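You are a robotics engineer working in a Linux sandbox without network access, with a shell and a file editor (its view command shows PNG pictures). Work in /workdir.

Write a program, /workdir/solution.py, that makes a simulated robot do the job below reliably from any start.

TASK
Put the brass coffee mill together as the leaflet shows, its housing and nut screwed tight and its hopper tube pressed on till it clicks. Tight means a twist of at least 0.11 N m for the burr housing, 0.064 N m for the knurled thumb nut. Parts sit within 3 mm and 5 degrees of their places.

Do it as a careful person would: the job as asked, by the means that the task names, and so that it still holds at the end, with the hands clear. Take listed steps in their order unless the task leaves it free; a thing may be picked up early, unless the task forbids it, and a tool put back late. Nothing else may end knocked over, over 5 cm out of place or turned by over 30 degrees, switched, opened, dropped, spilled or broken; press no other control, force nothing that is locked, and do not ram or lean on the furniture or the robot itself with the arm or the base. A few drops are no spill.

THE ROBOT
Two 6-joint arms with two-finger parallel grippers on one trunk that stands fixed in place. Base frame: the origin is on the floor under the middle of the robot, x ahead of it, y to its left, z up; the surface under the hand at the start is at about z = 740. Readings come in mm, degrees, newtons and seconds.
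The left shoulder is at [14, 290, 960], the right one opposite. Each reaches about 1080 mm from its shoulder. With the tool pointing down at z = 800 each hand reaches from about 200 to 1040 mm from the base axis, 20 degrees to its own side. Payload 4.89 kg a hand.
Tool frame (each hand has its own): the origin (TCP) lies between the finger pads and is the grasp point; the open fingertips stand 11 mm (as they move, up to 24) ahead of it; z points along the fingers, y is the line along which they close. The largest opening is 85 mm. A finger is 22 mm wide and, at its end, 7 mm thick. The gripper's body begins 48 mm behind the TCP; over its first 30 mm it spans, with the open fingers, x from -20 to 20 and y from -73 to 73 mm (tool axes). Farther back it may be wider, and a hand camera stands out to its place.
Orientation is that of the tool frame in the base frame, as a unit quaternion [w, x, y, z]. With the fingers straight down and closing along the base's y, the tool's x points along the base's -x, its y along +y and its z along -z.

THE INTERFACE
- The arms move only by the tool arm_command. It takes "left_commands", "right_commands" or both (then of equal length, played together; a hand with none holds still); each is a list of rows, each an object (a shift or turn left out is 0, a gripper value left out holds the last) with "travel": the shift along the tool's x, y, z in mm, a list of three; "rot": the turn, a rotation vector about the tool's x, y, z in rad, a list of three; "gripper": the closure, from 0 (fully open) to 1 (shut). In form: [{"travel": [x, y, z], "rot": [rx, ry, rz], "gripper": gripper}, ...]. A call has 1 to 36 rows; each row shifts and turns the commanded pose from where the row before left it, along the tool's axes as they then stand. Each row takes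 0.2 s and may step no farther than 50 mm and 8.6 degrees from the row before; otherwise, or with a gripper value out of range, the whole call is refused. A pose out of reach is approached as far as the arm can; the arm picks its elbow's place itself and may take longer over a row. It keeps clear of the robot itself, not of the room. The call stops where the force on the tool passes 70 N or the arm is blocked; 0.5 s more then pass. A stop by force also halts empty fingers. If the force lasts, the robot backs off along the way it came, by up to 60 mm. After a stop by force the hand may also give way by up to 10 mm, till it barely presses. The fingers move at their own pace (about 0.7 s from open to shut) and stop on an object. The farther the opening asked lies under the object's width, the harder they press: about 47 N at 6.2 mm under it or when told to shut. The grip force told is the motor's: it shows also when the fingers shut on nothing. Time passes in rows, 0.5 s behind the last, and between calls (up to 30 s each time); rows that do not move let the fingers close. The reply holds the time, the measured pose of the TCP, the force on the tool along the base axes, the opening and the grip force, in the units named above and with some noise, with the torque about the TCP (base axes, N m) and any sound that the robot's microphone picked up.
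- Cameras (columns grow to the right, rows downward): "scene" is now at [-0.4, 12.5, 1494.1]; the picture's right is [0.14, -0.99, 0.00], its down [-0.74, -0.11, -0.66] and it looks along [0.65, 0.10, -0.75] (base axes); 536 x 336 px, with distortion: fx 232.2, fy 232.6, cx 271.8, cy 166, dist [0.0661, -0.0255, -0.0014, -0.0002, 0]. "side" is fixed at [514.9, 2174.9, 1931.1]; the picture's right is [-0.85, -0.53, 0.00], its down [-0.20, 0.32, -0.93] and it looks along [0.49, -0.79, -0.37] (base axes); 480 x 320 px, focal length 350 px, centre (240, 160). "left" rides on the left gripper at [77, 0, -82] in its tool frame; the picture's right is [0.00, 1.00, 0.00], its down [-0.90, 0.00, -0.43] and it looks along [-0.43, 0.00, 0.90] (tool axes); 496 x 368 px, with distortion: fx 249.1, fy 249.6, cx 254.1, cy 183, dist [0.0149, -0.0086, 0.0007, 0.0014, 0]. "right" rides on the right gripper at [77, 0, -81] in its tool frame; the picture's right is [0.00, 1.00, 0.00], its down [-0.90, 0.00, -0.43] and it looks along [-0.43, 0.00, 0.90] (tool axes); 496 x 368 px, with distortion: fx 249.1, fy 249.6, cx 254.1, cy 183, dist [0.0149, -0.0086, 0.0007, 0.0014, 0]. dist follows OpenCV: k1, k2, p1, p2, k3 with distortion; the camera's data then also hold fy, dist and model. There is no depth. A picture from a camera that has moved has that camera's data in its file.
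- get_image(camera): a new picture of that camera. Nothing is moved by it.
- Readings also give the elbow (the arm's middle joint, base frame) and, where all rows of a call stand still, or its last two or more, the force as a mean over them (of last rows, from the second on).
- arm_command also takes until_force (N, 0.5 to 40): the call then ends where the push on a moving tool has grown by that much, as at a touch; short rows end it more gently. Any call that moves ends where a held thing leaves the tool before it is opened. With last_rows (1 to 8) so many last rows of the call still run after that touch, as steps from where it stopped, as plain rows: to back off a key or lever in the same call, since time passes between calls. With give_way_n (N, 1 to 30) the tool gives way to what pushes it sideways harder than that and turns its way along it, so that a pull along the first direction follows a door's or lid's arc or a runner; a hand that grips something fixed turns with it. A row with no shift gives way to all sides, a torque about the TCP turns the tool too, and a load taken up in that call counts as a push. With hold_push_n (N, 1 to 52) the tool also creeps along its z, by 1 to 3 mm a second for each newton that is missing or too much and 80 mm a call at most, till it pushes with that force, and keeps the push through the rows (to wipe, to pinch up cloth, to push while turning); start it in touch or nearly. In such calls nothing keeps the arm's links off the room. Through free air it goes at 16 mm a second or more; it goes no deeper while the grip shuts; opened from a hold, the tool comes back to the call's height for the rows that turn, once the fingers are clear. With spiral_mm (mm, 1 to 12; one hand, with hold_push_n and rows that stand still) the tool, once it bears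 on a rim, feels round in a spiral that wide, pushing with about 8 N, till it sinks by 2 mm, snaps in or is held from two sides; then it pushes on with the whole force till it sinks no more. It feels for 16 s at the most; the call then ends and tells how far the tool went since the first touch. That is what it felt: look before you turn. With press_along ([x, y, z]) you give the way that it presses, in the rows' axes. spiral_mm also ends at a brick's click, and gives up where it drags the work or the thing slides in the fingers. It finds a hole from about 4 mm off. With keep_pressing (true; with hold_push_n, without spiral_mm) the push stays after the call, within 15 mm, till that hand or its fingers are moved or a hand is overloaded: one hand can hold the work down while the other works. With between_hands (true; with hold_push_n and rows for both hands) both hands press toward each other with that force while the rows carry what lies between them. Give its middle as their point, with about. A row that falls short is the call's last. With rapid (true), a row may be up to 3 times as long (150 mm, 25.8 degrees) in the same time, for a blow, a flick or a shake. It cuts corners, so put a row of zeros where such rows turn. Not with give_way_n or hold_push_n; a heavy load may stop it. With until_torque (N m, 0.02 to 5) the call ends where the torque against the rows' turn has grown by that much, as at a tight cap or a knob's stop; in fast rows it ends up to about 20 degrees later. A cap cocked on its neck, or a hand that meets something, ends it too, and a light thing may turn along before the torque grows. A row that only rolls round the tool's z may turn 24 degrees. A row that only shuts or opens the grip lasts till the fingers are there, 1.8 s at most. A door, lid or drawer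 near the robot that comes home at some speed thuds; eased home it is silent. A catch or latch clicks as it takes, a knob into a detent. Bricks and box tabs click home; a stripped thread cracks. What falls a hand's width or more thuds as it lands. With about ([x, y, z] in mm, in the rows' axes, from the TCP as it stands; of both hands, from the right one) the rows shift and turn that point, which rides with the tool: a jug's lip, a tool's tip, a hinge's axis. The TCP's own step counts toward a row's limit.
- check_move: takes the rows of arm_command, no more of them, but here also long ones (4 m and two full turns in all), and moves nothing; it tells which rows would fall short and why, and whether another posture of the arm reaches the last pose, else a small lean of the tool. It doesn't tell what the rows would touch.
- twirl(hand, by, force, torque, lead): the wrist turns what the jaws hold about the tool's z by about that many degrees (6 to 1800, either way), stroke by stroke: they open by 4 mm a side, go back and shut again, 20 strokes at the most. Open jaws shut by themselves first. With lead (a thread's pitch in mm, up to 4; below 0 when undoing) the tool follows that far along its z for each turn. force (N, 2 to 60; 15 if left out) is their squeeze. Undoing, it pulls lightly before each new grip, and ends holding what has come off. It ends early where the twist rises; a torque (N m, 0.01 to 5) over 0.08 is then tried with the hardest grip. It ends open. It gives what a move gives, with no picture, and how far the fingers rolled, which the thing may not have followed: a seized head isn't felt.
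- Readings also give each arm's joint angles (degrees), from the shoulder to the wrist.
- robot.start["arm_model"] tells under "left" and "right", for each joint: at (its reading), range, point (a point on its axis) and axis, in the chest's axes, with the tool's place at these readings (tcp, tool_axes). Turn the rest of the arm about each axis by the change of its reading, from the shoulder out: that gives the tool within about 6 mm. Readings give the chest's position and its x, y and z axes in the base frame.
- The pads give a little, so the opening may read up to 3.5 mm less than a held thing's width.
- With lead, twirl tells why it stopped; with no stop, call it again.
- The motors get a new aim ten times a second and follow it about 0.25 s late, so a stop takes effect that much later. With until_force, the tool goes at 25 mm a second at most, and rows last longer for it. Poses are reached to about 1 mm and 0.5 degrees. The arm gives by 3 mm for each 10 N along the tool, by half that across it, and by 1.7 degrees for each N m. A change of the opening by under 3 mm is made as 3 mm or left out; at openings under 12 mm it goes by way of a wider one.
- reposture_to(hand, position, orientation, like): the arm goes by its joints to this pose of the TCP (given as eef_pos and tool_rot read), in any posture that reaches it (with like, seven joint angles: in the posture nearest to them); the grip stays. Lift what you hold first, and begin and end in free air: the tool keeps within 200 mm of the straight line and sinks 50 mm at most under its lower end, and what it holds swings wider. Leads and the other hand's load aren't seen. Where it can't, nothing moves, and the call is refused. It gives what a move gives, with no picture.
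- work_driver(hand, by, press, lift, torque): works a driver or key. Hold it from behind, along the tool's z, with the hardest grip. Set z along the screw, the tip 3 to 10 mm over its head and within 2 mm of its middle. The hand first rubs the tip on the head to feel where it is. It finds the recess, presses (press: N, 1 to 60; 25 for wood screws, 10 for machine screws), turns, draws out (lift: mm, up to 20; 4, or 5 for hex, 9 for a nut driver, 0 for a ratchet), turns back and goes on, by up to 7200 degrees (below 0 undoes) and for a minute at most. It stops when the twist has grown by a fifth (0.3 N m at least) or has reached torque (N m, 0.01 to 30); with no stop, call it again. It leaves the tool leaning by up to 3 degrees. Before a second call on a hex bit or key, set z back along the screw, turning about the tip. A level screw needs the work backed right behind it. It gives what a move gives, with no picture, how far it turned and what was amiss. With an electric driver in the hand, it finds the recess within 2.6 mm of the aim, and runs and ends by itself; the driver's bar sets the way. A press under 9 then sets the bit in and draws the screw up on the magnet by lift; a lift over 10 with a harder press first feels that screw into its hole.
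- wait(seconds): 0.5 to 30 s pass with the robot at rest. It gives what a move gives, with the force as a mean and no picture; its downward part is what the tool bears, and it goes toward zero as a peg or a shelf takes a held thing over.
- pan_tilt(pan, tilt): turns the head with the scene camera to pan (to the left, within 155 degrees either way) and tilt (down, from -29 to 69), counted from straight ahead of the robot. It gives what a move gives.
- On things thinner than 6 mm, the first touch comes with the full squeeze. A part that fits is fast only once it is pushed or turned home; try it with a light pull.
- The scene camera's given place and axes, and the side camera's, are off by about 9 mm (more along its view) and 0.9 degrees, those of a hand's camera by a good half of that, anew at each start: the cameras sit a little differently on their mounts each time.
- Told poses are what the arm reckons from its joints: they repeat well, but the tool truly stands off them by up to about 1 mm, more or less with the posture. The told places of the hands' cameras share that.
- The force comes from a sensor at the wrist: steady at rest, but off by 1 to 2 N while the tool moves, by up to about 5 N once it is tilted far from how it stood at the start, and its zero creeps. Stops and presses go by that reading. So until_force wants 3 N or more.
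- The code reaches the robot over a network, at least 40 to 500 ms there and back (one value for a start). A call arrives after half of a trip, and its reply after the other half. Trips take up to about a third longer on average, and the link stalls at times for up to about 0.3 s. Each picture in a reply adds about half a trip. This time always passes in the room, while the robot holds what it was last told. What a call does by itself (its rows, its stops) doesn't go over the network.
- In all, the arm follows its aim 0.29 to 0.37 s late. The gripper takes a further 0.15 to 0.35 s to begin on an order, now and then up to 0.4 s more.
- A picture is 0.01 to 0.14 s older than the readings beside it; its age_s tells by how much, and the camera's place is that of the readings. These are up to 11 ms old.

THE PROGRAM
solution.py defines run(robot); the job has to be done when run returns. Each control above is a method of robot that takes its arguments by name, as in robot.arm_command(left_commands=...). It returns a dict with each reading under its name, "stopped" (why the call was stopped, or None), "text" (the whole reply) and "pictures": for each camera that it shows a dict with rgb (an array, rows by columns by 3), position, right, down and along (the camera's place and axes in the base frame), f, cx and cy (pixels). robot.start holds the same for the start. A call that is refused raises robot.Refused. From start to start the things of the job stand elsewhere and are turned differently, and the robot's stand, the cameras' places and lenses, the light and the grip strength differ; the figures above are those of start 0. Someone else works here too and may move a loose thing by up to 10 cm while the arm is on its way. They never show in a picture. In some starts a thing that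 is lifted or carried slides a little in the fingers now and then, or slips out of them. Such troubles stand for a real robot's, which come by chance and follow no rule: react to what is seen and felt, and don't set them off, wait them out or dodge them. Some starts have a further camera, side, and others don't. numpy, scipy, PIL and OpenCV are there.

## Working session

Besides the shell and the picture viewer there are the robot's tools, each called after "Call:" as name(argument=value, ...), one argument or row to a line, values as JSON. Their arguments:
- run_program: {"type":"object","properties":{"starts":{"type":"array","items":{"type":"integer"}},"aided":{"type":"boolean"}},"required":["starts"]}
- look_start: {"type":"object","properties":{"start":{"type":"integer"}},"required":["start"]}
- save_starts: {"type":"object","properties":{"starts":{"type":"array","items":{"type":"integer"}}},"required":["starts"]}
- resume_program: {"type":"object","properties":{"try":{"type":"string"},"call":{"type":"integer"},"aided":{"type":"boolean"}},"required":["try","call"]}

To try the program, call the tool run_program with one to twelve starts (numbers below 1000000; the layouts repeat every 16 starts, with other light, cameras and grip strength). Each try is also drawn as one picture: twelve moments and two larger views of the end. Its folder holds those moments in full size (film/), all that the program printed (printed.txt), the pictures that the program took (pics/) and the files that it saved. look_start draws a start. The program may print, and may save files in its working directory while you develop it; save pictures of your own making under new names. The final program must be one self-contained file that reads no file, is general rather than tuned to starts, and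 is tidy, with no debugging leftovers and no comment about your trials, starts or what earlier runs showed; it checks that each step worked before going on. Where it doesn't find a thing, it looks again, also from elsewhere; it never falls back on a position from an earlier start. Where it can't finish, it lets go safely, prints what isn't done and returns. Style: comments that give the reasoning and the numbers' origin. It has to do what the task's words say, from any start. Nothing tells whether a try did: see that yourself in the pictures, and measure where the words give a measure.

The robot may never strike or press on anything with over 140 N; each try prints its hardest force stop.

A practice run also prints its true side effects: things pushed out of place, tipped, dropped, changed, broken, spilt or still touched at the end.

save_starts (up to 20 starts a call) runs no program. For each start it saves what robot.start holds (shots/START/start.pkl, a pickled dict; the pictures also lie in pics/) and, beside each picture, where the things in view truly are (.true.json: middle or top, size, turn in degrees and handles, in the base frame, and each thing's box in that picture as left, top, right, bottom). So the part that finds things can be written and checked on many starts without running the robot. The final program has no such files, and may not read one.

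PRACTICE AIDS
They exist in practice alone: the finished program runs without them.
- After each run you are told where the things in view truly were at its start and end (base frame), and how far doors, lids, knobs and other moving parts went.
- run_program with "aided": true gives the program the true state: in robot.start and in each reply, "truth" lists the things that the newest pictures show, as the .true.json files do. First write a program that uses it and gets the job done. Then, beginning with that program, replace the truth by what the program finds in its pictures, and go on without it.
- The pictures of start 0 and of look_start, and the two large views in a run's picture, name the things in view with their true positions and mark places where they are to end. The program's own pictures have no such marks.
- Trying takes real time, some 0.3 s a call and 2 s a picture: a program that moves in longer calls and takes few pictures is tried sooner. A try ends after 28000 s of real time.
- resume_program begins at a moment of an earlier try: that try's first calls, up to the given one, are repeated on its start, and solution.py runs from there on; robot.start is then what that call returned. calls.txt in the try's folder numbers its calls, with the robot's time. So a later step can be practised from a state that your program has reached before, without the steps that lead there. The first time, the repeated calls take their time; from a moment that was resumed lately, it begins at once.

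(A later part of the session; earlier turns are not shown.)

```bash
cd /workdir && cat src/p4_arm.py; cat dev/ed.py dev/build.sh dev/tr.sh dev/harness.py
```

```text
# -------------------------------------------------------------------------------------- arms

FULL_OPENING = 85.2
# Link sizes, read off robot.start["arm_model"].
SHOULDER = np.array([60.0, 420.0, 960.0])
UPPER_ARM, FOREARM, ARM_OFFSET, WRIST_LINK, HAND_LENGTH = 425.0, 392.0, 134.0, 100.0, 242.0
# The joints' ranges, less a margin that also keeps off the stretched elbow and the straight wrist.
JOINT_LOW = np.array([-100, -60, 16, -50, 18, -170])
JOINT_HIGH = np.array([100, 100, 150, 260, 162, 170])
ROW_TIME = 0.2
ROWS_PER_CALL = 36
GIVE = np.array([0.15, 0.15, 0.42])    # mm per N, measured with the tool pointing down

# A part in the fingers: its pose in the tool frame and its width between the pads.
Load = namedtuple("Load", "name frame width")


def stretch(place):
    """How far the farther shoulder is from a place."""
    return np.hypot(place[0] - SHOULDER[0], abs(place[1]) + SHOULDER[1])


def hand_balls(opening):
    """Balls (x, y, z, radius) in the tool frame that wrap the gripper and its camera."""
    tip, side = fingertip(opening), opening / 2
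    finger = [(x, side + 3.5, tip - back, 6.5) for x in (-5.5, 5.5) for back in (5, 15)]
    finger += [(0, side + 7, tip - 31, 13), (0, side + 13, tip - 50, 17), (0, 30 + side / 2, -50, 24)]
    body = [(0, 0, -68, 22), (0, 0, -105, 42), (0, 0, -150, 44), (0, 0, -195, 46),
            (-38, 0, -97, 25), (50, 0, -95, 16), (77, 0, -86, 21)]
    return np.array(finger + [(x, -y, z, r) for x, y, z, r in finger] + body)


class Arm:
    """One arm: its kinematics, its readings and the rows that move it."""

    def __init__(self, robot, readings, name):
        self.robot, self.readings, self.name = robot, readings, name
        self.side = 1 if name == "left" else -1
        self.shoulder = SHOULDER * [1, self.side, 1]
        self.aim = self.pose      # rows add to the commanded pose, so that is kept track of
        self.mount = np.eye(4)    # the camera's true pose in the frame of its told one
        self.home = pose([430, self.side * 560, 1060], attitude(0, 0))    # out of the other arm's way
        self.station = self.aim   # where it waits while the other arm works
        self.load = None
        self.stopped, self.heard = None, ""

    @property
    def pose(self):
        w, x, y, z = self.readings[self.name + "_tool_rot"]
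        return pose(self.readings[self.name + "_eef_pos"], Rotation.from_quat([x, y, z, w]).as_matrix())

    @property
    def opening(self):
        return self.readings[self.name + "_grip_width"]

    @property
    def force(self):
        return np.array(self.readings.get(self.name + "_mean force", self.readings[self.name + "_wrist_force"]))

    @property
    def twist(self):
        return self.readings[self.name + "_torque"][2]

    @property
    def roll(self):
        """The wrist's last joint, counted in the sense of a turn about the tool's z."""
        return -self.side * self.readings[self.name + "_joint angles"][6]

    def posture(self, tool):
        """The six joint angles for a tool pose and balls along the links, or None if out of range."""
        wrist = tool[:3, 3] - HAND_LENGTH * tool[:3, 2] - self.shoulder
        if norm(wrist[:2]) < 2 * ARM_OFFSET:
            return None
        swing = np.arctan2(wrist[1], wrist[0]) + self.side * np.arcsin(ARM_OFFSET / norm(wrist[:2]))
        out = np.array([np.cos(swing), np.sin(swing), 0])
        across = np.array([-out[1], out[0], 0])
        link = unit(np.cross(tool[:3, 2], across))
        knuckle = wrist - WRIST_LINK * link
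        cosine = (knuckle @ out) ** 2 + knuckle[2] ** 2 - UPPER_ARM ** 2 - FOREARM ** 2
        cosine /= 2 * UPPER_ARM * FOREARM
        if abs(cosine) > 1:
            return None
        bend = np.arccos(cosine)
        lean = np.arctan2(knuckle @ out, knuckle[2]) - np.arctan2(FOREARM * np.sin(bend), UPPER_ARM + FOREARM * cosine)
        back = -self.side * tool[:3, 2]
        joints = np.degrees([-self.side * swing, lean, bend, lean + bend + np.arctan2(link[2], link @ out),
                             np.arccos(np.clip(back @ across, -1, 1)),
                             np.arctan2(np.cross(-link, tool[:3, 0]) @ back, -link @ tool[:3, 0])])
        if (joints < JOINT_LOW).any() or (joints > JOINT_HIGH).any():
            return None
        elbow = UPPER_ARM * (np.sin(lean) * out + np.cos(lean) * Z)
        corner = knuckle - (knuckle @ across) * across
        centres = np.vstack([np.linspace(elbow, corner, 6), np.linspace(corner, knuckle, 3)[1:],
                             np.linspace(knuckle, wrist, 3)[1:]]) + self.shoulder
        return joints, np.c_[centres, np.full(len(centres), 57.0)]

    def balls(self, tool, opening):
        """Balls in the base frame that wrap hand and arm, or None if the pose is out of range."""
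        posture = self.posture(tool)
        if posture is None:
            return None
        hand = hand_balls(opening)
        return np.vstack([np.c_[placed(tool, hand[:, :3]), hand[:, 3]], posture[1]])

    def call(self, control, **arguments):
        try:
            reply = getattr(self.robot, control)(**arguments)
        except self.robot.Refused as refusal:
            self.aim = self.pose
            raise Trouble(f"the {self.name} arm refuses a move ({refusal})") from refusal
        self.readings.update(reply)
        self.stopped = reply["stopped"]
        self.heard += str(reply.get("heard") or "")
        if self.stopped:    # the robot then goes on from where the tool is
            self.aim = self.pose

    def row_to(self, goal):
        """One row. The robot rounds rows to 0.1 mm, so the aim is advanced by the rounded row."""
        step = inv(self.aim) @ goal
        travel, rot = np.round(step[:3, 3], 1), np.round(np.radians(turn_of(step)), 3)
        if abs(rot[2]) > np.radians(8.3):    # only a pure roll may be that fast
            rot[:2] = 0
        self.aim = self.aim @ pose(travel, turn(np.degrees(rot)))
        return {"travel": travel.tolist(), "rot": rot.tolist()}

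    def move(self, *goals, speed=150.0, roll_speed=115.0, opening=None, rest=0, **options):
        """Straight lines through the goals; returns whether the call ran to its end."""
        rows = []
        for goal in goals:
            start = self.aim
            swing = turn_of(inv(start) @ goal)
            way = norm(goal[:3, 3] - start[:3, 3])
            rolls = norm(swing[:2]) < 0.3 and way < 0.02 * abs(swing[2])
            time = max(way / speed, norm(swing) / (roll_speed if rolls else 40.0))    # rows of 24 or 8.6 degrees
            count = int(np.ceil(time / ROW_TIME - 1e-3))
            rows += [self.row_to(between(start, goal, (k + 1) / count)) for k in range(count)]
        rows += [{} for _ in range(rest if rows else max(rest, 1))]
        if opening is not None:
            rows[0]["gripper"] = float(np.clip(1 - opening / FULL_OPENING, 0, 1))
        for done in range(0, len(rows), ROWS_PER_CALL):
            self.call("arm_command", **{self.name + "_commands": rows[done:done + ROWS_PER_CALL]}, **options)
            self.check_load()
            if self.stopped:
                return False
        return True

    def rise(self, height, **options):
        return self.move(shifted(self.aim, height * Z), **options)

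    def jaws(self, opening):
        self.move(opening=opening)

    def spin(self, angle, lead=0.0, **options):
        """Rolls the tool about its own z, advancing by lead per turn."""
        steps = np.linspace(0, angle, int(abs(angle) / 92) + 2)[1:]
        return self.move(*[self.aim @ pose(lead * step / 360 * Z, turn(step * Z)) for step in steps], **options)

    def centre(self, point, place):
        """Brings a point (tool frame) over a place. The arm only stops at whole
        millimetres, so the last fraction is made up by leaning the hand, by a degree at most."""
        for _ in range(3):
            lever = self.pose[:3, :3] @ point
            miss = (place - placed(self.pose, point)) * [1, 1, 0]
            if abs(miss).max() > 0.6:
                self.move(shifted(self.aim, np.round(miss)))
            elif norm(miss) > 0.2 and lever[2] < -20:
                lean = np.degrees(np.cross(lever[2] * Z, miss)) / lever[2] ** 2
                self.move(turned(self.aim, lean, self.aim[:3, 3]))

    def bear(self, push, zero):
        """Bears down with that force and no sideways load; zero is the force read out of touch."""
        for _ in range(3):
            miss = push * Z - (self.force - zero)
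            if norm(miss) > 2.5:
                self.move(shifted(self.aim, -GIVE * miss), speed=25, rest=2)

    def ease(self):
        """Takes back a push, so that the hand does not spring down when it lets go."""
        bent = self.pose[2, 3] - self.aim[2, 3]
        if bent > 0.7:
            self.rise(bent, speed=40)

    @property
    def held(self):
        """The pose of the part in the fingers."""
        return self.pose @ self.load.frame

    def check_load(self):
        if self.load and not -3.6 < self.opening - self.load.width < 2:    # the pads give by up to 3.5 mm
            name, self.load = self.load.name, None
            raise Missing(name, "is not in the fingers")

    def release(self, width):
        self.load = None
        self.ease()
        self.jaws(width + 16)

    def look(self):
        picture = self.robot.get_image(camera=self.name)["pictures"][self.name]
        return View(picture, self.mount, self.pose, self.opening)

P={k:__import__('glob').glob(f'/workdir/src/p{k}_*')[0] for k in range(1,7)}; P['h']='/workdir/dev/harness.py'; P['m']='/workdir/dev/mock.py'
def sub(f,a,b):
    f=P[f]; s=open(f).read(); assert s.count(a)==1,(f,a,s.count(a)); open(f,'w').write(s.replace(a,b))
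def cut(f,a,b,new):
    f=P[f]; s=open(f).read(); assert s.count(a)==1,(f,a,s.count(a)); i=s.index(a); j=s.index(b,i+1) if b else len(s); open(f,'w').write(s[:i]+new+s[j:])
#!/bin/bash
# build.sh [dev [steps]]
cd /workdir; cat src/p*.py > solution.py
if [ "$1" = dev ]; then echo "STEPS = ${2:-99}" >> solution.py; cat dev/harness.py >> solution.py; fi
python3 -c "compile(open('solution.py').read(),'s','exec')" && wc -l solution.py
#!/bin/bash
# tr.sh dir pattern before after [width]
grep -m1 -B${3:-12} -A${4:-0} "$2" /workdir/runs/$1/log.txt | python3 -c "
import sys,re
keep='${6:-}'
for l in sys.stdin:
    l=re.sub(r' +',' ',l.rstrip()); l=re.sub(r' daim=\[[^]]*\]| q7=\S*| g=\S*| Tz=\S*|stopped in |\((left|right) hand\): |<[a-z_]+| hd \S*','',l)
    l=re.sub(r'(\d\.\d)\d',r'\1',l); l=l.replace('[ ','[').replace('. ',' ').replace('.]',']').replace(' ]',']')
    l=re.sub(r'STOP (row \d+)?.*(force|torque|left the|leaves|block).*?( HEARD.*)?$',r'STOP \2\3',l)
    if l[0]=='v' and keep: l=l[:5]+' '.join(re.findall('(?:'+keep+r') \[[^;]*',l))
    print(l[:${5:-130}])
"


# ======== dev harness (never in the final program)
import pickle as _pk, time as _tm, traceback as _tb, sys as _sys
np.set_printoptions(precision=2, suppress=True, linewidth=200)
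_S = {'n': 0, 'calls': 0, 't': 0, 'truth': {}, 'log': None}
_NM = {'mill cup':'cup','burr housing':'housing','burr spindle':'spindle','ring burr':'ring','hopper tube':'tube','domed lid':'lid','mill crank':'crank','knurled thumb nut':'nut','spindle block':'block'}
def _log(*a):
    _S['log'].write(' '.join(map(str, a)) + '\n'); _S['log'].flush()
_print = print
def print(*a):
    _log('##', f"t={_S['t']:.0f}", *a)
    if not str(a[0]).startswith('Done'): _print(f"t={_S['t']:.0f}", *a)
def _P(T): return f"{T[:3,3]} tilt {turn_of(leaning(T[:3,2]))[:2]} hd {heading(T[:3,0]):.1f}"
def _who():
    f = _sys._getframe(2); out = []
    while f and len(out) < 3:
        if f.f_code.co_name not in ('move', 'rise', 'w', '<listcomp>', 'persist'): out.append(f.f_code.co_name)
        f = f.f_back
    return '<'.join(out[:2])
_call = Arm.call
def _c(self, control, **a):
    _call(self, control, **a); r = self.readings; _S['t'] = r['t']; _S['calls'] += 1
    rows = a.get(self.name + '_commands', [])
    T = self.pose
    _log(f"c{_S['calls']} t={r['t']:.1f} {self.name[0]} {_who()} n={len(rows)} p={T[:3,3]} daim={(self.aim-T)[:3,3].round(1)} yaw={yaw_of(T):.1f} q7={self.roll:.0f} w={self.opening} g={r[self.name+'_gripper_force']} F={self.force} Tz={self.twist}",
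         ('STOP ' + str(self.stopped)[:70]) if self.stopped else '', ('HEARD ' + str(r.get('heard'))) if r.get('heard') else '')
Arm.call = _c
def _look(self):
    r = self.robot.get_image(camera=self.name); p = dict(r['pictures'][self.name]); _S['n'] += 1; _S['calls'] += 1
    v = View(p, self.mount, self.pose, self.opening)
    p['rgb'] = cv2.imencode('.png', np.asarray(p['rgb']))[1]
    who = _who(); job = _S['job']
    _pk.dump({'pic': p, 'arm': self.name, 'tool': self.pose, 'opening': self.opening, 'truth': r.get('truth'), 'mount': self.mount.copy(),
              'parts': dict(job.parts), 'load': self.load and tuple(self.load), 'mill': job.mill}, open(f"v{_S['n']:03d}_{who.split('<')[0]}.pkl", 'wb'))
    tr = [f"{_NM[t['name']]} {t['centre'][:2]} z{t['foot_top_z'][0]:.0f} y{t['yaw']:.0f} t{t['tilt']}" for t in r.get('truth') or []
          if t['name'] in _NM and norm(np.array(t['centre'][:2]) - self.pose[:2, 3]) < 100]
    _log(f"v{_S['n']:03d} {who}", '; '.join(tr).replace('.0', ''), f"sq={np.angle(job.square, deg=True) / 4:.0f}")
    for t in r.get('truth') or []:
        if self.load and _NM.get(t['name']) == self.load.name:
            _log('   inhand', self.load.name, np.array(t['centre']) - placed(self.held, MIDDLE[self.load.name]), 'tilt', t['tilt'])
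    return v
Arm.look = _look
_locate = locate
def locate(view, shape, guesses, *a, **k):
    T, s = _locate(view, shape, guesses, *a, **k)
    who = _who()
    if 'detect' not in who:
        name = next((n for n in SHAPES if SHAPES[n] is shape), '?')
        _log(f"   fit {who} {name} s={s:.2f} {_P(T)} moved {(T - guesses[0])[:3,3]}")
    return T, s
_centre = Arm.centre
def w(self, point, place):
    _centre(self, point, place); _log('   miss', (place - placed(self.pose, point))[:2], 'lean', turn_of(leaning(self.held[:3,2]))[:2])
Arm.centre = w
_sits = Assembly.sits; _support = Contour.support
def w(self, *a): _S['sup'] = _support(self, *a); return _S['sup']
Contour.support = w
def w(self, view, name, h):
    r = _sits(self, view, name, h); s = _S['sup']; _log('   sits', name, r, f'lift {SEAT[name] - h - 3 + s.argmax() / 2} s={s.max():.2f} min {s.min():.2f}'); return r
Assembly.sits = w
_detect = detect
def detect(*a, **k):
    F = _detect(*a, **k)
    for n, T in F.items(): _log('   detect', n, _P(T))
    return F
_init = Assembly.__init__
def _i(self, robot): _init(self, robot); _S['job'] = self
Assembly.__init__ = _i
_steps = Assembly.steps
Assembly.steps = lambda self: _steps(self)[:STEPS]
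_run = run
def run(robot):
    _S['log'] = open('log.txt', 'w'); t = _tm.process_time()
    try: _run(robot)
    except Exception: print(_tb.format_exc()[-900:])
    for a in _S['job'].arms: _log('mount', a.name, a.mount[:3, 3], turn_of(a.mount))
    print(f"end cpu {_tm.process_time()-t:.0f} calls {_S['calls']}")
```

```bash
cd /workdir && cat src/p5_bench.py
```

```text
# ---------------------------------------------------------------------- handling loose parts

PLUMB = -40.0    # at this pitch the camera is straight over the pads' lowest corners
YAWS = range(-180, 180, 15)
# The width between the pads, and the height on the part down to which they reach: as low as the
# table and the mill allow, so that a part may slide a little and still be held.
GRIPS = {"cup": (51, 14), "housing": (51, 8), "spindle": (8.8, 72), "ring": (40, 6.5),
         "tube": (51, 42), "lid": (51, 3.5), "crank": (16, 2.5), "nut": (19.5, 2.5)}
# From these places (x, y, yaw of the left hand, mirrored for the right) the cameras cover all
# of the table that the arms reach.
SURVEY = np.array([(600, 430, 0), (800, 430, -80), (780, 100, 0), (600, 60, 0)])
SURVEY_OFFSETS = [(0, 0, 0), (-50, -70, -20), (-90, 60, 20)]
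SURVEY_HEIGHT = TABLE + 300


def grasp(point, yaw, pitch, width):
    """The tool pose that has the lowest parts of the pads on either side of a point."""
    rotation = attitude(yaw, pitch)
    return pose(point - rotation @ [11 * np.sign(pitch), 0, fingertip(width)], rotation)


def holds(name, frame, pitches, by_knob=False):
    """Tool poses that grip a part as it lies, each with the load that it gives."""
    width, low = (19, 12) if by_knob else GRIPS[name]
    axis = by_knob * KNOB_REACH * X
    yaws = heading(frame[:3, 0]) + np.array([0, 180]) if name == "crank" and not by_knob else YAWS
    point = placed(frame, axis + low * Z)
    if tilt(frame) > 45:
        point = placed(frame, axis + MIDDLE[name][2] * Z) - 14 * Z    # its axis crosses the whole pad
        point[2] = max(point[2], TABLE + 3)
        yaws = heading(frame[:3, 2]) + np.array([0, 180]) if tilt(frame) < 135 else YAWS
    tools = [grasp(point, yaw, pitch, width) for yaw in yaws for pitch in pitches]
    return [(tool, Load(name, inv(tool) @ frame, width)) for tool in tools]


def righted(frame, load):
    """How a part is turned once the hand that holds it slantwise has swung down and on, by 90 degrees."""
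    return turn(90 * unit(np.cross((frame @ inv(load.frame))[:3, 2], -Z))) @ frame[:3, :3]


def useful_holds(name, frame):
    """For an upright part the holds with the camera straight over it, else those that right it."""
    if tilt(frame) < 45:
        return holds(name, frame, [PLUMB])
    return [(tool, load) for tool, load in holds(name, frame, (-45, 35, 45), by_knob=name == "crank")
            if tilt(righted(frame, load)) < tilt(frame) - 45]


def gap(balls, points):
    """The least gap between balls and things that count as solid from their points down."""
    apart = np.hypot(cdist(balls[:, :2], points[:, :2]), np.maximum(balls[:, 2:3] - points[:, 2], 0))
    return (apart - balls[:, 3:]).min(initial=np.inf)


def sweep(start, goal, winding, stride):
    """Poses one row apart from start to goal, with extra whole turns (winding) about the vertical."""
    swing = wrapped(yaw_of(goal) - yaw_of(start)) + winding
    unturned = turned(goal, -swing * Z, goal[:3, 3])
    angle = np.hypot(swing, norm(turn_of(inv(start) @ unturned)))
    shares = np.linspace(0, 1, int(max(norm(goal[:3, 3] - start[:3, 3]) / stride, angle / 7.8)) + 2)
    poses = [between(start, unturned, share) for share in shares]
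    return [turned(frame, share * swing * Z, frame[:3, 3]) for frame, share in zip(poses, shares)]


class Bench:
    """Knows where things lie on the table, and moves hands and parts about among them."""

    def __init__(self, robot):
        readings = dict(robot.start)
        self.arms = [Arm(robot, readings, name) for name in ("left", "right")]
        self.parts = {}                  # poses of the things that are in no hand
        self.walls = np.zeros((0, 3))    # tops of what may stand behind the free table
        self.spots = np.zeros((0, 3))    # places well inside the free table
        self.dazzled = set()             # arms whose pictures are washed out
        self.offsets = {arm: cycle(SURVEY_OFFSETS) for arm in self.arms}

    def other(self, arm):
        return self.arms[arm is self.arms[0]]

    # Planning

    def room(self, arm, tool, opening, load=None, touching=()):
        """The least gap round an arm and its load; fingers and load may touch the named things."""
        balls = arm.balls(tool, opening)
        if balls is None:
            return -np.inf
        bulk = balls[balls[:, 3] > 20]
        if load:
            balls = np.vstack([balls, np.insert(placed(tool @ load.frame, CLOUD[load.name]), 3, 2.0, axis=1)])
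        over_table = balls if load else balls[balls[:, 3] > 15]    # empty fingers may go right down
        gaps = [gap(balls, self.walls), (over_table[:, 2] - over_table[:, 3]).min() - TABLE]
        waiting = self.other(arm).balls(self.other(arm).station, self.other(arm).opening)
        if waiting is not None:
            gaps.append((cdist(balls[:, :3], waiting[:, :3]) - balls[:, 3:] - waiting[:, 3]).min())
        for name, frame in self.parts.items():
            gaps.append(gap(bulk if name in touching else balls, placed(frame, CLOUD[name])))
        return min(gaps)

    def merit(self, arm, tools, opening, load=None, touching=()):
        """How well some poses suit an arm, by the room round it and in its joints; 0 if they don't."""
        room, ease = 15, 40
        for tool in tools:
            room = min(room, self.room(arm, tool, opening, load, touching))
            if room < 4:
                return 0
            joints = arm.posture(tool)[0]
            ease = min(ease, *(joints - JOINT_LOW), *(JOINT_HIGH - joints))
        way = abs(-arm.side * joints[5] - arm.roll) / 100 + norm(tools[0][:3, 3] - arm.aim[:3, 3]) / 200
        return (10 + room + ease / 3 - way) * (0.1 if arm in self.dazzled else 1)

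    def travel(self, arm, goal, opening=None):
        """Goes up, across as low as there is room, and down to the goal. A load is not raised to
        a higher goal before it is there, as it would have further to fall."""
        other = self.other(arm)
        if norm(other.aim[:3, 3] - other.station[:3, 3]) > 30:
            self.travel(other, other.station)
        speed = 130 if arm.load else 220
        widest = max(arm.opening, opening or 0)
        low, high = sorted((arm.aim[2, 3], goal[2, 3]))
        under, over = np.arange(low, high, 30), np.arange(high, max(high, 1100) + 1, 30)
        # If the hand cannot turn on the direct way, it turns pointing down, nearer to the shoulder.
        for nearer, height, winding in product((0, 0.1, 0.25), np.r_[under, over] if arm.load else np.r_[over, under],
                                               (0, 360, -360)):
            inner = ends = [at_height(end, height) for end in (arm.aim, goal)]
            if nearer:
                inner = [pose(end[:3, 3] + nearer * (arm.shoulder - end[:3, 3]) * [1, 1, 0], attitude(yaw_of(end), 0))
                         for end in ends]
            legs = (ends[0], inner[0], 0), (*inner, winding), (inner[1], ends[1], 0)
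            path = [tool for leg in legs for tool in sweep(*leg, speed * ROW_TIME)]
            # Start and goal may be tight places; away from them the margin grows to 15 mm.
            margins = np.minimum(2 + cdist(np.array(path)[:, :3, 3], np.array(ends)[:, :3, 3]).min(1) / 4, 15)
            if all(map(arm.posture, path)) and all(self.room(arm, tool, widest, arm.load) > margin
                                                   for tool, margin in zip(path, margins)):
                arm.move(*path, goal, speed=speed, opening=opening, rest=1)
                if norm(arm.pose[:3, 3] - goal[:3, 3]) > 5:
                    raise Trouble(f"the {arm.name} arm was stopped on its way")
                return
        raise Trouble(f"there is no free way for the {arm.name} arm")

    def park(self):
        for arm in sorted(self.arms, key=lambda arm: -norm(arm.aim[:3, 3] - arm.station[:3, 3])):
            self.travel(arm, arm.home)
            arm.station = arm.home

    # Looking

    def overview(self, arm, places):
        views = []
        for x, y, yaw in places:
            tool = pose([x, y, SURVEY_HEIGHT], attitude(yaw, 0))
            if self.room(arm, tool, FULL_OPENING) > 14:
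                self.travel(arm, tool, None if arm.load else FULL_OPENING)
                views.append(arm.look())
        return views

    def survey(self, arm):
        """Pictures of the arm's half of the table, taken from other places each time."""
        return self.overview(arm, (SURVEY + next(self.offsets[arm])) * [1, arm.side, arm.side])

    def slant_views(self, name):
        """Close, slanting pictures of a thing, each from a side that is square to the last."""
        middle, yaws = placed(self.parts[name], MIDDLE[name]), YAWS
        while True:
            tools = [grasp(middle + 105 * direction(yaw) + over * Z, yaw, PLUMB, 0) for yaw in yaws for over in (30, 80)]
            merit, arm, tool = max(((self.merit(arm, [tool], arm.opening, arm.load) / (tool[2, 3] - middle[2]), arm, tool)
                                    for arm in self.arms for tool in tools), key=first)
            if not merit:
                return
            self.travel(arm, tool)
            yield arm.look()
            yaws = [yaw for yaw in YAWS if abs(wrapped(yaw - yaw_of(tool), 180)) > 50]

    def explore(self):
        """Looks over the whole table: finds the parts, corrects the cameras and maps the free space."""
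        self.park()
        views = {arm: self.survey(arm) for arm in self.arms}
        glare = {arm: np.mean([view.rgb.min(2) > 250 for view in views[arm]]) for arm in self.arms}
        self.dazzled = {arm for arm in self.arms if glare[arm] > max(0.04, glare[self.other(arm)])}
        for arm in self.arms:
            calibrate_roughly(views[arm])
        clear = [view for arm in self.arms if arm not in self.dazzled for view in views[arm]]
        self.parts = detect(clear, [*SEAT, "block"], {})
        for arm in self.arms:
            calibrate(views[arm], self.parts)
        self.walls, self.spots = map_table(clear)
        for name in SEAT:
            if name not in self.parts:
                self.find(name, np.mean(self.spots, 0))

    def find(self, name, near):
        """Looks for a thing round a place, then all over the table."""
        names = [name, "block"] if name == "spindle" else [name]
        known = {other: frame for other, frame in self.parts.items() if other not in names}
        arms = sorted(self.arms, key=lambda arm: (arm in self.dazzled, norm(arm.pose[:3, 3] - near)))
        # The clear part of the picture is centred some 30 mm beyond the hand; 790 is its reach up there.
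        shoulder = arms[0].shoulder
        way = (near - 30 * X - shoulder) * [1, 1, 0]
        x, y, _ = shoulder + way * min(1, 790 / norm(way))
        views = self.overview(arms[0], [(x, y - 40, 0), (x - 40, y + 40, 0)])
        for arm in [None] + arms:
            views += self.survey(arm) if arm else []
            found = detect(views, names, known, fallen=True)
            if name in found:
                self.parts.update(found)    # how it lies is only sure from nearby
                self.parts.update(detect(list(islice(self.slant_views(name), 2)), names, known, fallen=True))
                return
        raise Trouble(f"the {name} is nowhere to be seen")

    def hiding(self, name):
        """The things that may hide some of the named one."""
        return [(SHAPES[other], frame) for other, frame in self.parts.items() if other != name] + [
            (SHAPES[arm.load.name], arm.held) for arm in self.arms if arm.load and arm.load.name != name]

    def spot(self, view, name, reach):
        """Measures a thing where it is expected."""
        frame = self.parts[name]
        # Standing on its pin, the spindle may lean by 3 degrees.
        leans = grid(X, Y, 3, 1.5) if name == "spindle" and tilt(frame) < 45 else [np.zeros(3)]
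        guesses = [turned(frame, lean, frame[:3, 3]) for lean in leans]
        frame, support = locate(view, SHAPES[name], guesses, reach, ON_TABLE, self.hiding(name))
        if support < SEEN:
            raise Missing(name, "is not where it was")
        self.parts[name] = frame

    # Taking and putting down

    def hover(self, tool, load):
        """The pose over a hold from which the fingertips (up to 27 mm below the TCP) clear the part."""
        top = placed(tool @ load.frame, CORNERS[load.name])[:, 2].max()
        return at_height(tool, top + 47)

    def ranked(self, choices, touching=()):
        """The possible ones among some holds, the best first, as (arm, load)."""
        rated = [(self.merit(arm, [tool, self.hover(tool, load)], load.width + 28, None, touching), arm, load)
                 for arm in self.arms for tool, load in choices]
        return [(arm, load) for merit, arm, load in sorted(rated, key=first, reverse=True) if merit]

    def reach_for(self, arm, load):
        """Brings the open fingers round a part. It is measured from above, and once more between
        the fingers, since it may be moved up to the last moment."""
        def tool():
            return self.parts[load.name] @ inv(load.frame)

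        self.travel(arm, self.hover(tool(), load), load.width + 28)
        self.spot(arm.look(), load.name, 12)
        arm.move(self.hover(tool(), load))
        free = arm.move(tool(), speed=25, until_force=6)
        self.spot(arm.look(), load.name, 4)
        if not free:
            raise Trouble(f"the fingers met something on their way to the {load.name}")
        if norm(tool()[:3, 3] - arm.pose[:3, 3]) > 1:
            arm.move(tool())

    def take(self, arm, load):
        self.reach_for(arm, load)
        arm.jaws(0)
        frame = inv(arm.pose) @ self.parts.pop(load.name)
        frame[1, 3] = load.frame[1, 3]    # the jaws centre what they close on
        arm.load = load._replace(frame=frame)
        arm.check_load()
        arm.rise(25, speed=60)

    def free_spots(self, name):
        """Places with room for a hand all round, those first that both arms reach best."""
        spots = self.spots
        for other, frame in self.parts.items():
            if other != name:    # what stands tall has to clear the hand's camera as well
                margin = 115 if placed(frame, CORNERS[other])[:, 2].max() > TABLE + 100 else 62
                spots = spots[cdist(spots[:, :2], placed(frame, CLOUD[other])[:, :2]).min(1) > margin]
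        return sorted(spots, key=stretch)

    def resting_tool(self, arm, load, rotation):
        """A tool pose that sets the load down on a free spot, turned like that but at a heading
        that lets the work go on."""
        rotation = levelled(rotation) if tilt(rotation) < 45 else rotation
        for spot in self.free_spots(load.name)[:300:15]:
            frames = [resting(load.name, turn(yaw * Z) @ rotation, spot) for yaw in YAWS]
            rated = [(self.merit(arm, [tool, self.hover(tool, load)], load.width + 16, None, [load.name]), tool)
                     for tool in frames @ inv(load.frame)]
            for merit, tool in sorted(rated, key=first, reverse=True):
                if merit and self.ranked(useful_holds(load.name, tool @ load.frame), [load.name]):
                    return tool
        return None

    def put_down(self, arm, tool):
        name = arm.load.name
        self.travel(arm, shifted(tool, 12 * Z))
        arm.rise(-18, speed=12, until_force=4)
        self.parts[name] = resting(name, (tool @ arm.load.frame)[:3, :3], placed(arm.held, MIDDLE[name]))
        arm.release(arm.load.width)
        self.spot(arm.look(), name, 8)

    def unload(self, arm):
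        """Puts down what a hand holds: upright, but the spindle on its side."""
        name = arm.load.name
        for rotation in resting_turns(name, False)[::6] if name == "spindle" else [np.eye(3), arm.held[:3, :3]]:
            tool = self.resting_tool(arm, arm.load, rotation)
            if tool is not None:
                return self.put_down(arm, tool)
        raise Trouble(f"there is no room to put the {name} down")

    def leave(self):
        """Empties the hands and takes them clear of the work."""
        for arm in self.arms:
            with suppress(Trouble):
                if arm.load:
                    self.unload(arm)
        try:
            self.park()
        except Trouble:
            for arm in self.arms:
                arm.rise(80, speed=25, until_force=10)

    def shift(self, name):
        """Moves a part to a handy spot. One that is not upright gets a quarter turn towards that,
        if a hand can come at it from the right side where it lies."""
        frame = self.parts[name]
        plans = [(arm, load, righted(frame, load)) for arm, load in self.ranked(useful_holds(name, frame))
                 if tilt(frame) > 45]
        plans += [(arm, load, frame[:3, :3])
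                  for arm, load in self.ranked(holds(name, frame, (-40, -20, 0, 20, 40), by_knob=name == "crank"))]
        for arm, load, rotation in plans:
            tool = self.resting_tool(arm, load, rotation)
            if tool is not None:
                self.take(arm, load)
                self.put_down(arm, tool)
                return
        raise Trouble(f"no hand can take the {name} where it lies")
```

```bash
cd /workdir && cat src/p6_job.py
```

```text
# ------------------------------------------------------------------------------ the assembly

# Till they are fastened, housing and nut rest on their threads, and the tube on its catch.
REST = {**SEAT, "housing": 40.5, "tube": 62.5, "nut": 171.5}
# The narrow places that each part passes on its way down: what it has to be centred on, the
# height on the part of the opening that meets it, and the heights of the part's underside where
# they meet and where it is through. Ring and lid slide the last bit by themselves.
Passage = namedtuple("Passage", "guide level edge past")
PASSAGES = {
    "housing": [Passage("body", 0, 45, 40.5)],
    "spindle": [Passage("body", 0, 52, 39)],
    "ring": [Passage("tip", 0, 175, 150), Passage("body", 0, 69, 65)],
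    "tube": [Passage("tip", 60, 116, 85), Passage("body", 0, 69, 62.5)],
    "lid": [Passage("tip", 15, 160, 141), Passage("body", 0, 136, 133)],
    "crank": [Passage("tip", 0, 175, 169), Passage("square", 0, 162, 151)],
    "nut": [Passage("tip", 0, 175, 171.5)],
}
# Where to try next when a part lands on an edge: places (most of them across the closing line,
# as that is how a part slides), or turns for the crank's square.
SIDESTEPS = np.vstack([np.zeros(3), circle(0.8, 0, 6), circle(1.7, 0, 2), circle(2.6, 0, 2)])
SQUARE_TURNS = [0] + [sign * angle for angle in range(5, 46, 5) for sign in (1, -1)]
STROKE = 320.0    # of the wrist's 350 degrees


class Assembly(Bench):
    def __init__(self, robot):
        super().__init__(robot)
        self.mill = "cup"    # the name of the shape that the mill's body has so far
        self.square = 0j     # the votes on how the spindle's square is turned, as four times the angle

    @property
    def riders(self):
        """The parts on the mill that are still kept track of by themselves."""
        return [name for name, frame in self.parts.items() if placed(frame, CORNERS[name])[:, 2].min() > TABLE + 25]

    @property
    def on_mill(self):
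        return [self.mill] + self.riders

    @property
    def axis(self):
        """The foot of the mill's axis."""
        return np.append(self.parts[self.mill][:2, 3], TABLE)

    # Recovering

    def persist(self, step, *arguments):
        """Runs a step, and after a trouble runs it again from how things then are."""
        trouble = None
        for _ in range(7):
            try:
                if trouble:
                    print(f"Trying again: {trouble}.")
                    self.recover(trouble)
                return step(*arguments)
            except Trouble as latest:
                trouble = latest
        raise trouble

    def recover(self, trouble):
        arm = max(self.arms, key=lambda arm: norm(arm.aim[:3, 3] - arm.station[:3, 3]))
        near = arm.pose[:3, 3]
        if not arm.load:
            arm.release(arm.opening)
        if any(arm.station is not arm.home for arm in self.arms):
            self.park()
        if not isinstance(trouble, Missing):
            if arm.load and arm.load.name != "spindle":    # for a fresh grip; the spindle would topple
                self.unload(arm)
        elif trouble.name in self.on_mill:
            before = self.axis
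            self.find(self.mill, near)
            self.carry_riders(before)
            if trouble.name != self.mill and norm(self.axis - before) < 5:    # so it has fallen off
                self.find(trouble.name, near)
        else:
            self.find(trouble.name, near)

    def carry_riders(self, before):
        for name in self.riders:
            self.parts[name] = shifted(self.parts[name], self.axis - before)

    # Measuring

    def spot_mill(self, view, reach):
        before = self.axis
        self.parts[self.mill] = pose(before)
        self.spot(view, self.mill, reach)
        self.carry_riders(before)

    def spot_spindle(self, view):
        """Measures how the spindle leans in its bush, till the tube's hub steadies it, and how its
        square is turned. That is faint in one picture, but stays the same, so all close ones vote."""
        if "spindle" not in self.riders:
            return
        frame, others = self.parts["spindle"], self.hiding("spindle")
        reach = 2 if HEIGHT[self.mill] > SEAT["lid"] else 8
        end, support = locate(view, SHAPES["spindle"][2:], [frame], reach, (3, 3, 0, 0, 0, 0), others)
        if support < SEEN:
            return
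        foot, tip = self.axis + SEAT["spindle"] * Z, placed(end, HEIGHT["spindle"] * Z)
        if norm(view.pose[:3, 3] - tip) < 150:
            self.square *= 0.8
            for yaw in np.arange(0, 90, 7.5):
                frame = pose(foot, leaning(tip - foot) @ turn(yaw * Z))
                flats = Contour(view, SHAPES["spindle"][1:2], frame, others + [(SHAPES["spindle"], frame)])
                self.square += flats.support()[0] * np.exp(4j * np.radians(yaw))
        self.parts["spindle"] = pose(foot, leaning(tip - foot) @ turn(np.angle(self.square, deg=True) / 4 * Z))

    def spot_load(self, view, arm):
        """Measures the part in the fingers, where it can slide, and tip about the closing line.
        Seen along its axis, only a long part shows its tilt, and only a wide one its height."""
        name, across = arm.load.name, view.tool[:3, 1]
        ahead = np.cross(across, Z)
        play = np.block([[np.array([2 * ahead, 0.5 * across, (arm.load.width > 30) * Z]), np.zeros((3, 3))],
                         [np.zeros(3), across]])
        tips = np.arange(-9, 9.1, 1.5) if HEIGHT[name] > 50 else [0]
        guesses = [turned(arm.held, angle * across, view.tool[:3, 3]) for angle in tips]
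        frame, support = locate(view, SHAPES[name], guesses, 5, play, axes=(ahead, Z))
        if support < SEEN:
            raise Trouble(f"the {name} has moved in the fingers")
        sunk = arm.held[2, 3] - frame[2, 3]
        arm.load = arm.load._replace(frame=inv(view.tool) @ shifted(frame, sunk * (sunk < 1.5) * Z))

    def sits(self, view, name, height):
        """Whether a slanting view shows a part on the mill to be down at that height."""
        self.spot_mill(view, 6)
        frame = at_height(self.parts[name], TABLE + height)
        lifts = np.arange(SEAT[name] - height - 3, 15, 0.5)
        # The first two solids leave out the crank's arm, which sags till the nut is on.
        support = Contour(view, SHAPES[name][:2], frame, self.hiding(name)).support(np.outer(lifts, Z))
        lift = lifts[support.argmax()] if support.max() > SEEN else np.nan
        self.parts[name] = shifted(frame, lift * Z) if abs(lift) > 2 else frame
        return lift <= 2

    # Setting a part on the mill

    def approach(self, arm, load):
        """The best tool pose beside the mill, from which the camera sees it past the load; None
        if the arm cannot set the load on from any side."""
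        crank = load.name == "crank"
        best = 0, None
        for yaw in heading(self.parts["spindle"][:3, 0]) + np.arange(0, 360, 90) if crank else YAWS:
            seated = pose(self.axis, turn(yaw * Z)) @ inv(load.frame)
            way = [shifted(seated, height * Z) for height in (SEAT[load.name], self.top() - TABLE + 40)]
            way += [turned(way[0], angle * Z, self.axis) for angle in (-15, 15) if crank]
            # The crank's own arm would hide a mill that is straight behind it.
            aside = shifted(seated, 75 * direction(yaw_of(seated) + 35 * crank) + max(SEAT[load.name], 80) * Z)
            merit = min(self.merit(arm, way, load.width + 16, None, self.on_mill + [load.name]),
                        self.merit(arm, [aside, shifted(aside, 80 * Z)], load.width + 16, load, [load.name]))
            best = max(best, (merit, aside), key=first)
        return best[1]

    def top(self):
        return max(placed(self.parts[name], CORNERS[name])[:, 2].max() for name in self.on_mill)

    def fetch(self, name):
        """Takes a part with the camera straight over it, if need be after moving or righting it.
        The spindle cannot be stood on the table, so it is righted in the hand."""
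        for _ in range(4):
            frame = self.parts[name]
            if tilt(frame) < 45 or name == "spindle":
                for arm, load in self.ranked(useful_holds(name, frame), self.on_mill if name in self.riders else ()):
                    if self.approach(arm, load) is not None:
                        self.take(arm, load)
                        return arm
            self.shift(name)
        raise Trouble(f"the {name} cannot be brought upright into a hand")

    def guide(self, passage):
        """The point that a passage is centred on."""
        return self.axis if passage.guide == "body" else placed(self.parts["spindle"], HEIGHT["spindle"] * Z)

    def feed(self, arm, passage, rotation):
        """Lowers the held part through a passage. Where it lands on an edge, it is lifted and its
        lower end swung a little aside; its upper end, which the camera saw, stays."""
        lever = max(HEIGHT[arm.load.name] - passage.level, 25)
        before = passage.edge + 5
        through = min(passage.past + 5, passage.edge - 1.5)    # allows for an unseen slide in the fingers
        trials = product(SIDESTEPS[:1], SQUARE_TURNS) if passage.guide == "square" else product(SIDESTEPS, [0])
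        for step, angle in trials:
            step = turn(yaw_of(arm.aim) * Z) @ step
            place = self.guide(passage) + step
            swing = turn(np.degrees(np.cross(step, Z)) / lever + angle * Z)
            start = pose([*place[:2], TABLE + before], swing @ rotation) @ inv(arm.load.frame)
            if arm.posture(start):
                if arm.move(at_height(start, arm.aim[2, 3]), start, speed=25, until_force=6):
                    arm.centre(placed(arm.load.frame, passage.level * Z), place)
                    arm.rise(passage.past - before - 2.5, speed=10, until_force=4)
                height = arm.held[2, 3] - TABLE
                if height < through:
                    return
                before = max(before, height + 3)
                arm.rise(before - height, speed=40)
        raise Trouble(f"the {arm.load.name} does not go in")

    def bring(self, name):
        """Brings a part to the mill, lowers it into place and lets go."""
        arm = next((arm for arm in self.arms if arm.load), None) or self.fetch(name)
        aside = self.approach(arm, arm.load)
        if aside is None:
            raise Trouble(f"the {arm.name} arm cannot bring the {name} to the mill")
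        self.travel(arm, aside)
        # Part and mill are measured in one picture, so what is left of the camera's error drops out.
        view = arm.look()
        self.spot_load(view, arm)
        self.spot_mill(view, 10)
        self.spot_spindle(view)
        rotation = levelled(arm.held)
        if name == "crank":
            rotation = turn(wrapped(heading(self.parts["spindle"][:3, 0]) - heading(rotation[:, 0]), 90) * Z) @ rotation
        # If it slips out from here on, it may well land on the mill; the next look tells.
        with suppress(Missing):
            self.travel(arm, pose([*self.guide(PASSAGES[name][0])[:2], self.top() + 10], rotation) @ inv(arm.load.frame))
            if "spindle" in self.riders:    # its tip now shows through the part
                view = arm.look()
                self.spot_load(view, arm)
                self.spot_spindle(view)
            for passage in PASSAGES[name]:
                self.feed(arm, passage, rotation)
            rotation = levelled(arm.held)
        self.let_go(arm, name, rotation)

    def let_go(self, arm, name, rotation):
        arm.release(GRIPS[name][0])
        self.parts[name] = pose(self.axis + REST[name] * Z, rotation)
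        view = arm.look()
        self.spot(view, name, 8)
        self.spot_spindle(view)

    def straighten(self, name):
        """Pinches a cocked part from two sides in turn. That levels and centres it, so that it drops."""
        frame = pose(self.axis + PASSAGES[name][-1].past * Z, levelled(self.parts[name]))
        closing = np.zeros(3)
        for arm, load in self.ranked(holds(name, frame, [PLUMB]), self.on_mill):
            tool = frame @ inv(load.frame)
            if abs(tool[:3, 1] @ closing) < 0.3:
                self.travel(arm, shifted(tool, 45 * Z), load.width + 28)
                if arm.move(tool, speed=25, until_force=6):
                    arm.jaws(load.width - 3)
                self.let_go(arm, name, frame[:3, :3])
                if closing.any():
                    return
                closing = tool[:3, 1]

    def set_on(self, name):
        """Sees to it that a part rests on the mill as it should."""
        remedies = [self.bring, self.straighten]
        while not (name in self.riders and any(self.sits(view, name, REST[name])
                                               for view in islice(self.slant_views(name), 1))):
            if not remedies:
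                raise Trouble(f"the {name} does not sit right")
            remedies.pop(0)(name)

    def join(self, name):
        """From now on a seated part counts as one with the mill's body."""
        del self.parts[name]
        self.parts["mill up to the " + name] = self.parts.pop(self.mill)
        self.mill = "mill up to the " + name

    def fit_loosely(self, name):
        self.set_on(name)
        self.join(name)

    # Fastening

    def overhead(self, name, width, low):
        """The arm that best reaches a part on the mill from straight above, and its hold there."""
        self.parts[name] = frame = pose(self.parts[name][:3, 3])
        tools = [grasp(placed(frame, low * Z), yaw, 0, width) for yaw in YAWS]
        ranked = self.ranked([(tool, Load(name, inv(tool) @ frame, width)) for tool in tools], self.on_mill)
        if not ranked:
            raise Trouble(f"no hand reaches the {name} from above")
        return ranked[0]

    def screw(self, arm, load, lead, squeeze, pushes, torque):
        """Turns a part clockwise, one stroke for each push, till it twice refuses at that torque
        and is seen to be down on its seat."""
        for push in pushes:
            arm.spin(-STROKE / 2 - arm.roll, rest=2)
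            zero = arm.force
            arm.jaws(load.width - squeeze)
            arm.bear(push, zero)
            tight = not arm.spin(STROKE - 20, lead, until_torque=torque)
            if tight:
                arm.bear(push, zero)
                tight = not arm.spin(20, roll_speed=10, until_torque=torque)
            arm.release(load.width)
            if tight and self.sits(arm.look(), load.name, SEAT[load.name]):
                return
        raise Trouble(f"the {load.name} does not come tight")

    def fit_housing(self):
        """The fingertips grip the spigot and bear on the shoulder under it. The push holds the cup
        still by its friction on the table, some 0.011 N m per N."""
        self.set_on("housing")
        arm, load = self.overhead("housing", 45, 26.5)
        self.reach_for(arm, load)
        self.screw(arm, load, 2.0, 8, (12, 22, 22, 28, 34, 40), 0.16)
        self.join("housing")

    def fit_tube(self):
        """Presses on the rim with both fingertips, harder and harder, till the catch clicks."""
        self.set_on("tube")
        arm, load = self.overhead("tube", 42, HEIGHT["tube"] + 3)
        self.travel(arm, shifted(self.parts["tube"] @ inv(load.frame), 20 * Z), load.width)
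        self.spot(arm.look(), "tube", 6)
        arm.move(self.parts["tube"] @ inv(load.frame), rest=2)
        zero = arm.force
        for push in range(12, 61, 8):
            arm.bear(push, zero)
            clicked = any("snap" in each.heard for each in self.arms)
            if clicked:
                break
        arm.ease()
        arm.rise(15)
        if not (clicked and self.sits(arm.look(), "tube", SEAT["tube"])):
            raise Trouble("the tube does not click home")
        self.join("tube")

    def crank_stop(self, helper):
        """A pose for the helper's shut fingers just ahead of the knob, so that the spindle cannot
        turn along with the nut."""
        best = 0, None
        for ahead, pitch in product(range(25, 330, 10), (70, 60)):
            bearing = heading(self.parts["crank"][:3, 0]) - ahead
            tool = grasp(self.axis + (KNOB_REACH - 8) * direction(bearing) + (SEAT["crank"] + 4) * Z, bearing + 180, pitch, 0)
            merit = self.merit(helper, [tool, shifted(tool, 60 * Z)], 0, None, ["crank"])
            best = max(best, (merit * (1 - ahead / 1000), tool), key=first)
        if best[1] is None:
            raise Trouble("the second hand cannot get at the crank")
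        return best[1]

    def fit_nut(self):
        self.set_on("nut")
        arm, load = self.overhead("nut", 19, 3)
        helper = self.other(arm)
        arm.station = self.parts["nut"] @ inv(load.frame)
        post = self.crank_stop(helper)
        arm.station = arm.home
        self.travel(helper, shifted(post, 45 * Z), 0)
        helper.move(post, speed=25, until_force=5)
        helper.station = post
        self.reach_for(arm, load)
        self.screw(arm, load, 1.0, 2.5, [6] * 12, 0.11)

    def site_cup(self):
        """The mill is built where both hands reach it and have room."""
        while tilt(self.parts["cup"]) > 45:
            self.shift("cup")
        if stretch(self.axis) > 830 or cdist([self.axis], self.free_spots("cup")).min() > 8:
            self.shift("cup")

    def steps(self):
        return [("find the parts", self.explore),
                ("stand the cup within reach", self.site_cup),
                ("screw the burr housing into the cup", self.fit_housing),
                ("put the spindle in", self.set_on, "spindle"),
                ("put the ring burr in", self.fit_loosely, "ring"),
                ("press the hopper tube on", self.fit_tube),
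                ("put the lid on", self.fit_loosely, "lid"),
                ("put the crank on", self.set_on, "crank"),
                ("screw the thumb nut on", self.fit_nut)]


def run(robot):
    assembly = Assembly(robot)
    steps = assembly.steps()
    try:
        while steps:
            assembly.persist(*steps[0][1:])
            print("Done:", steps.pop(0)[0])
    except Trouble as trouble:
        print(f"Stopped: {trouble}. Not done: {', '.join(map(first, steps))}.")
    assembly.leave()
```

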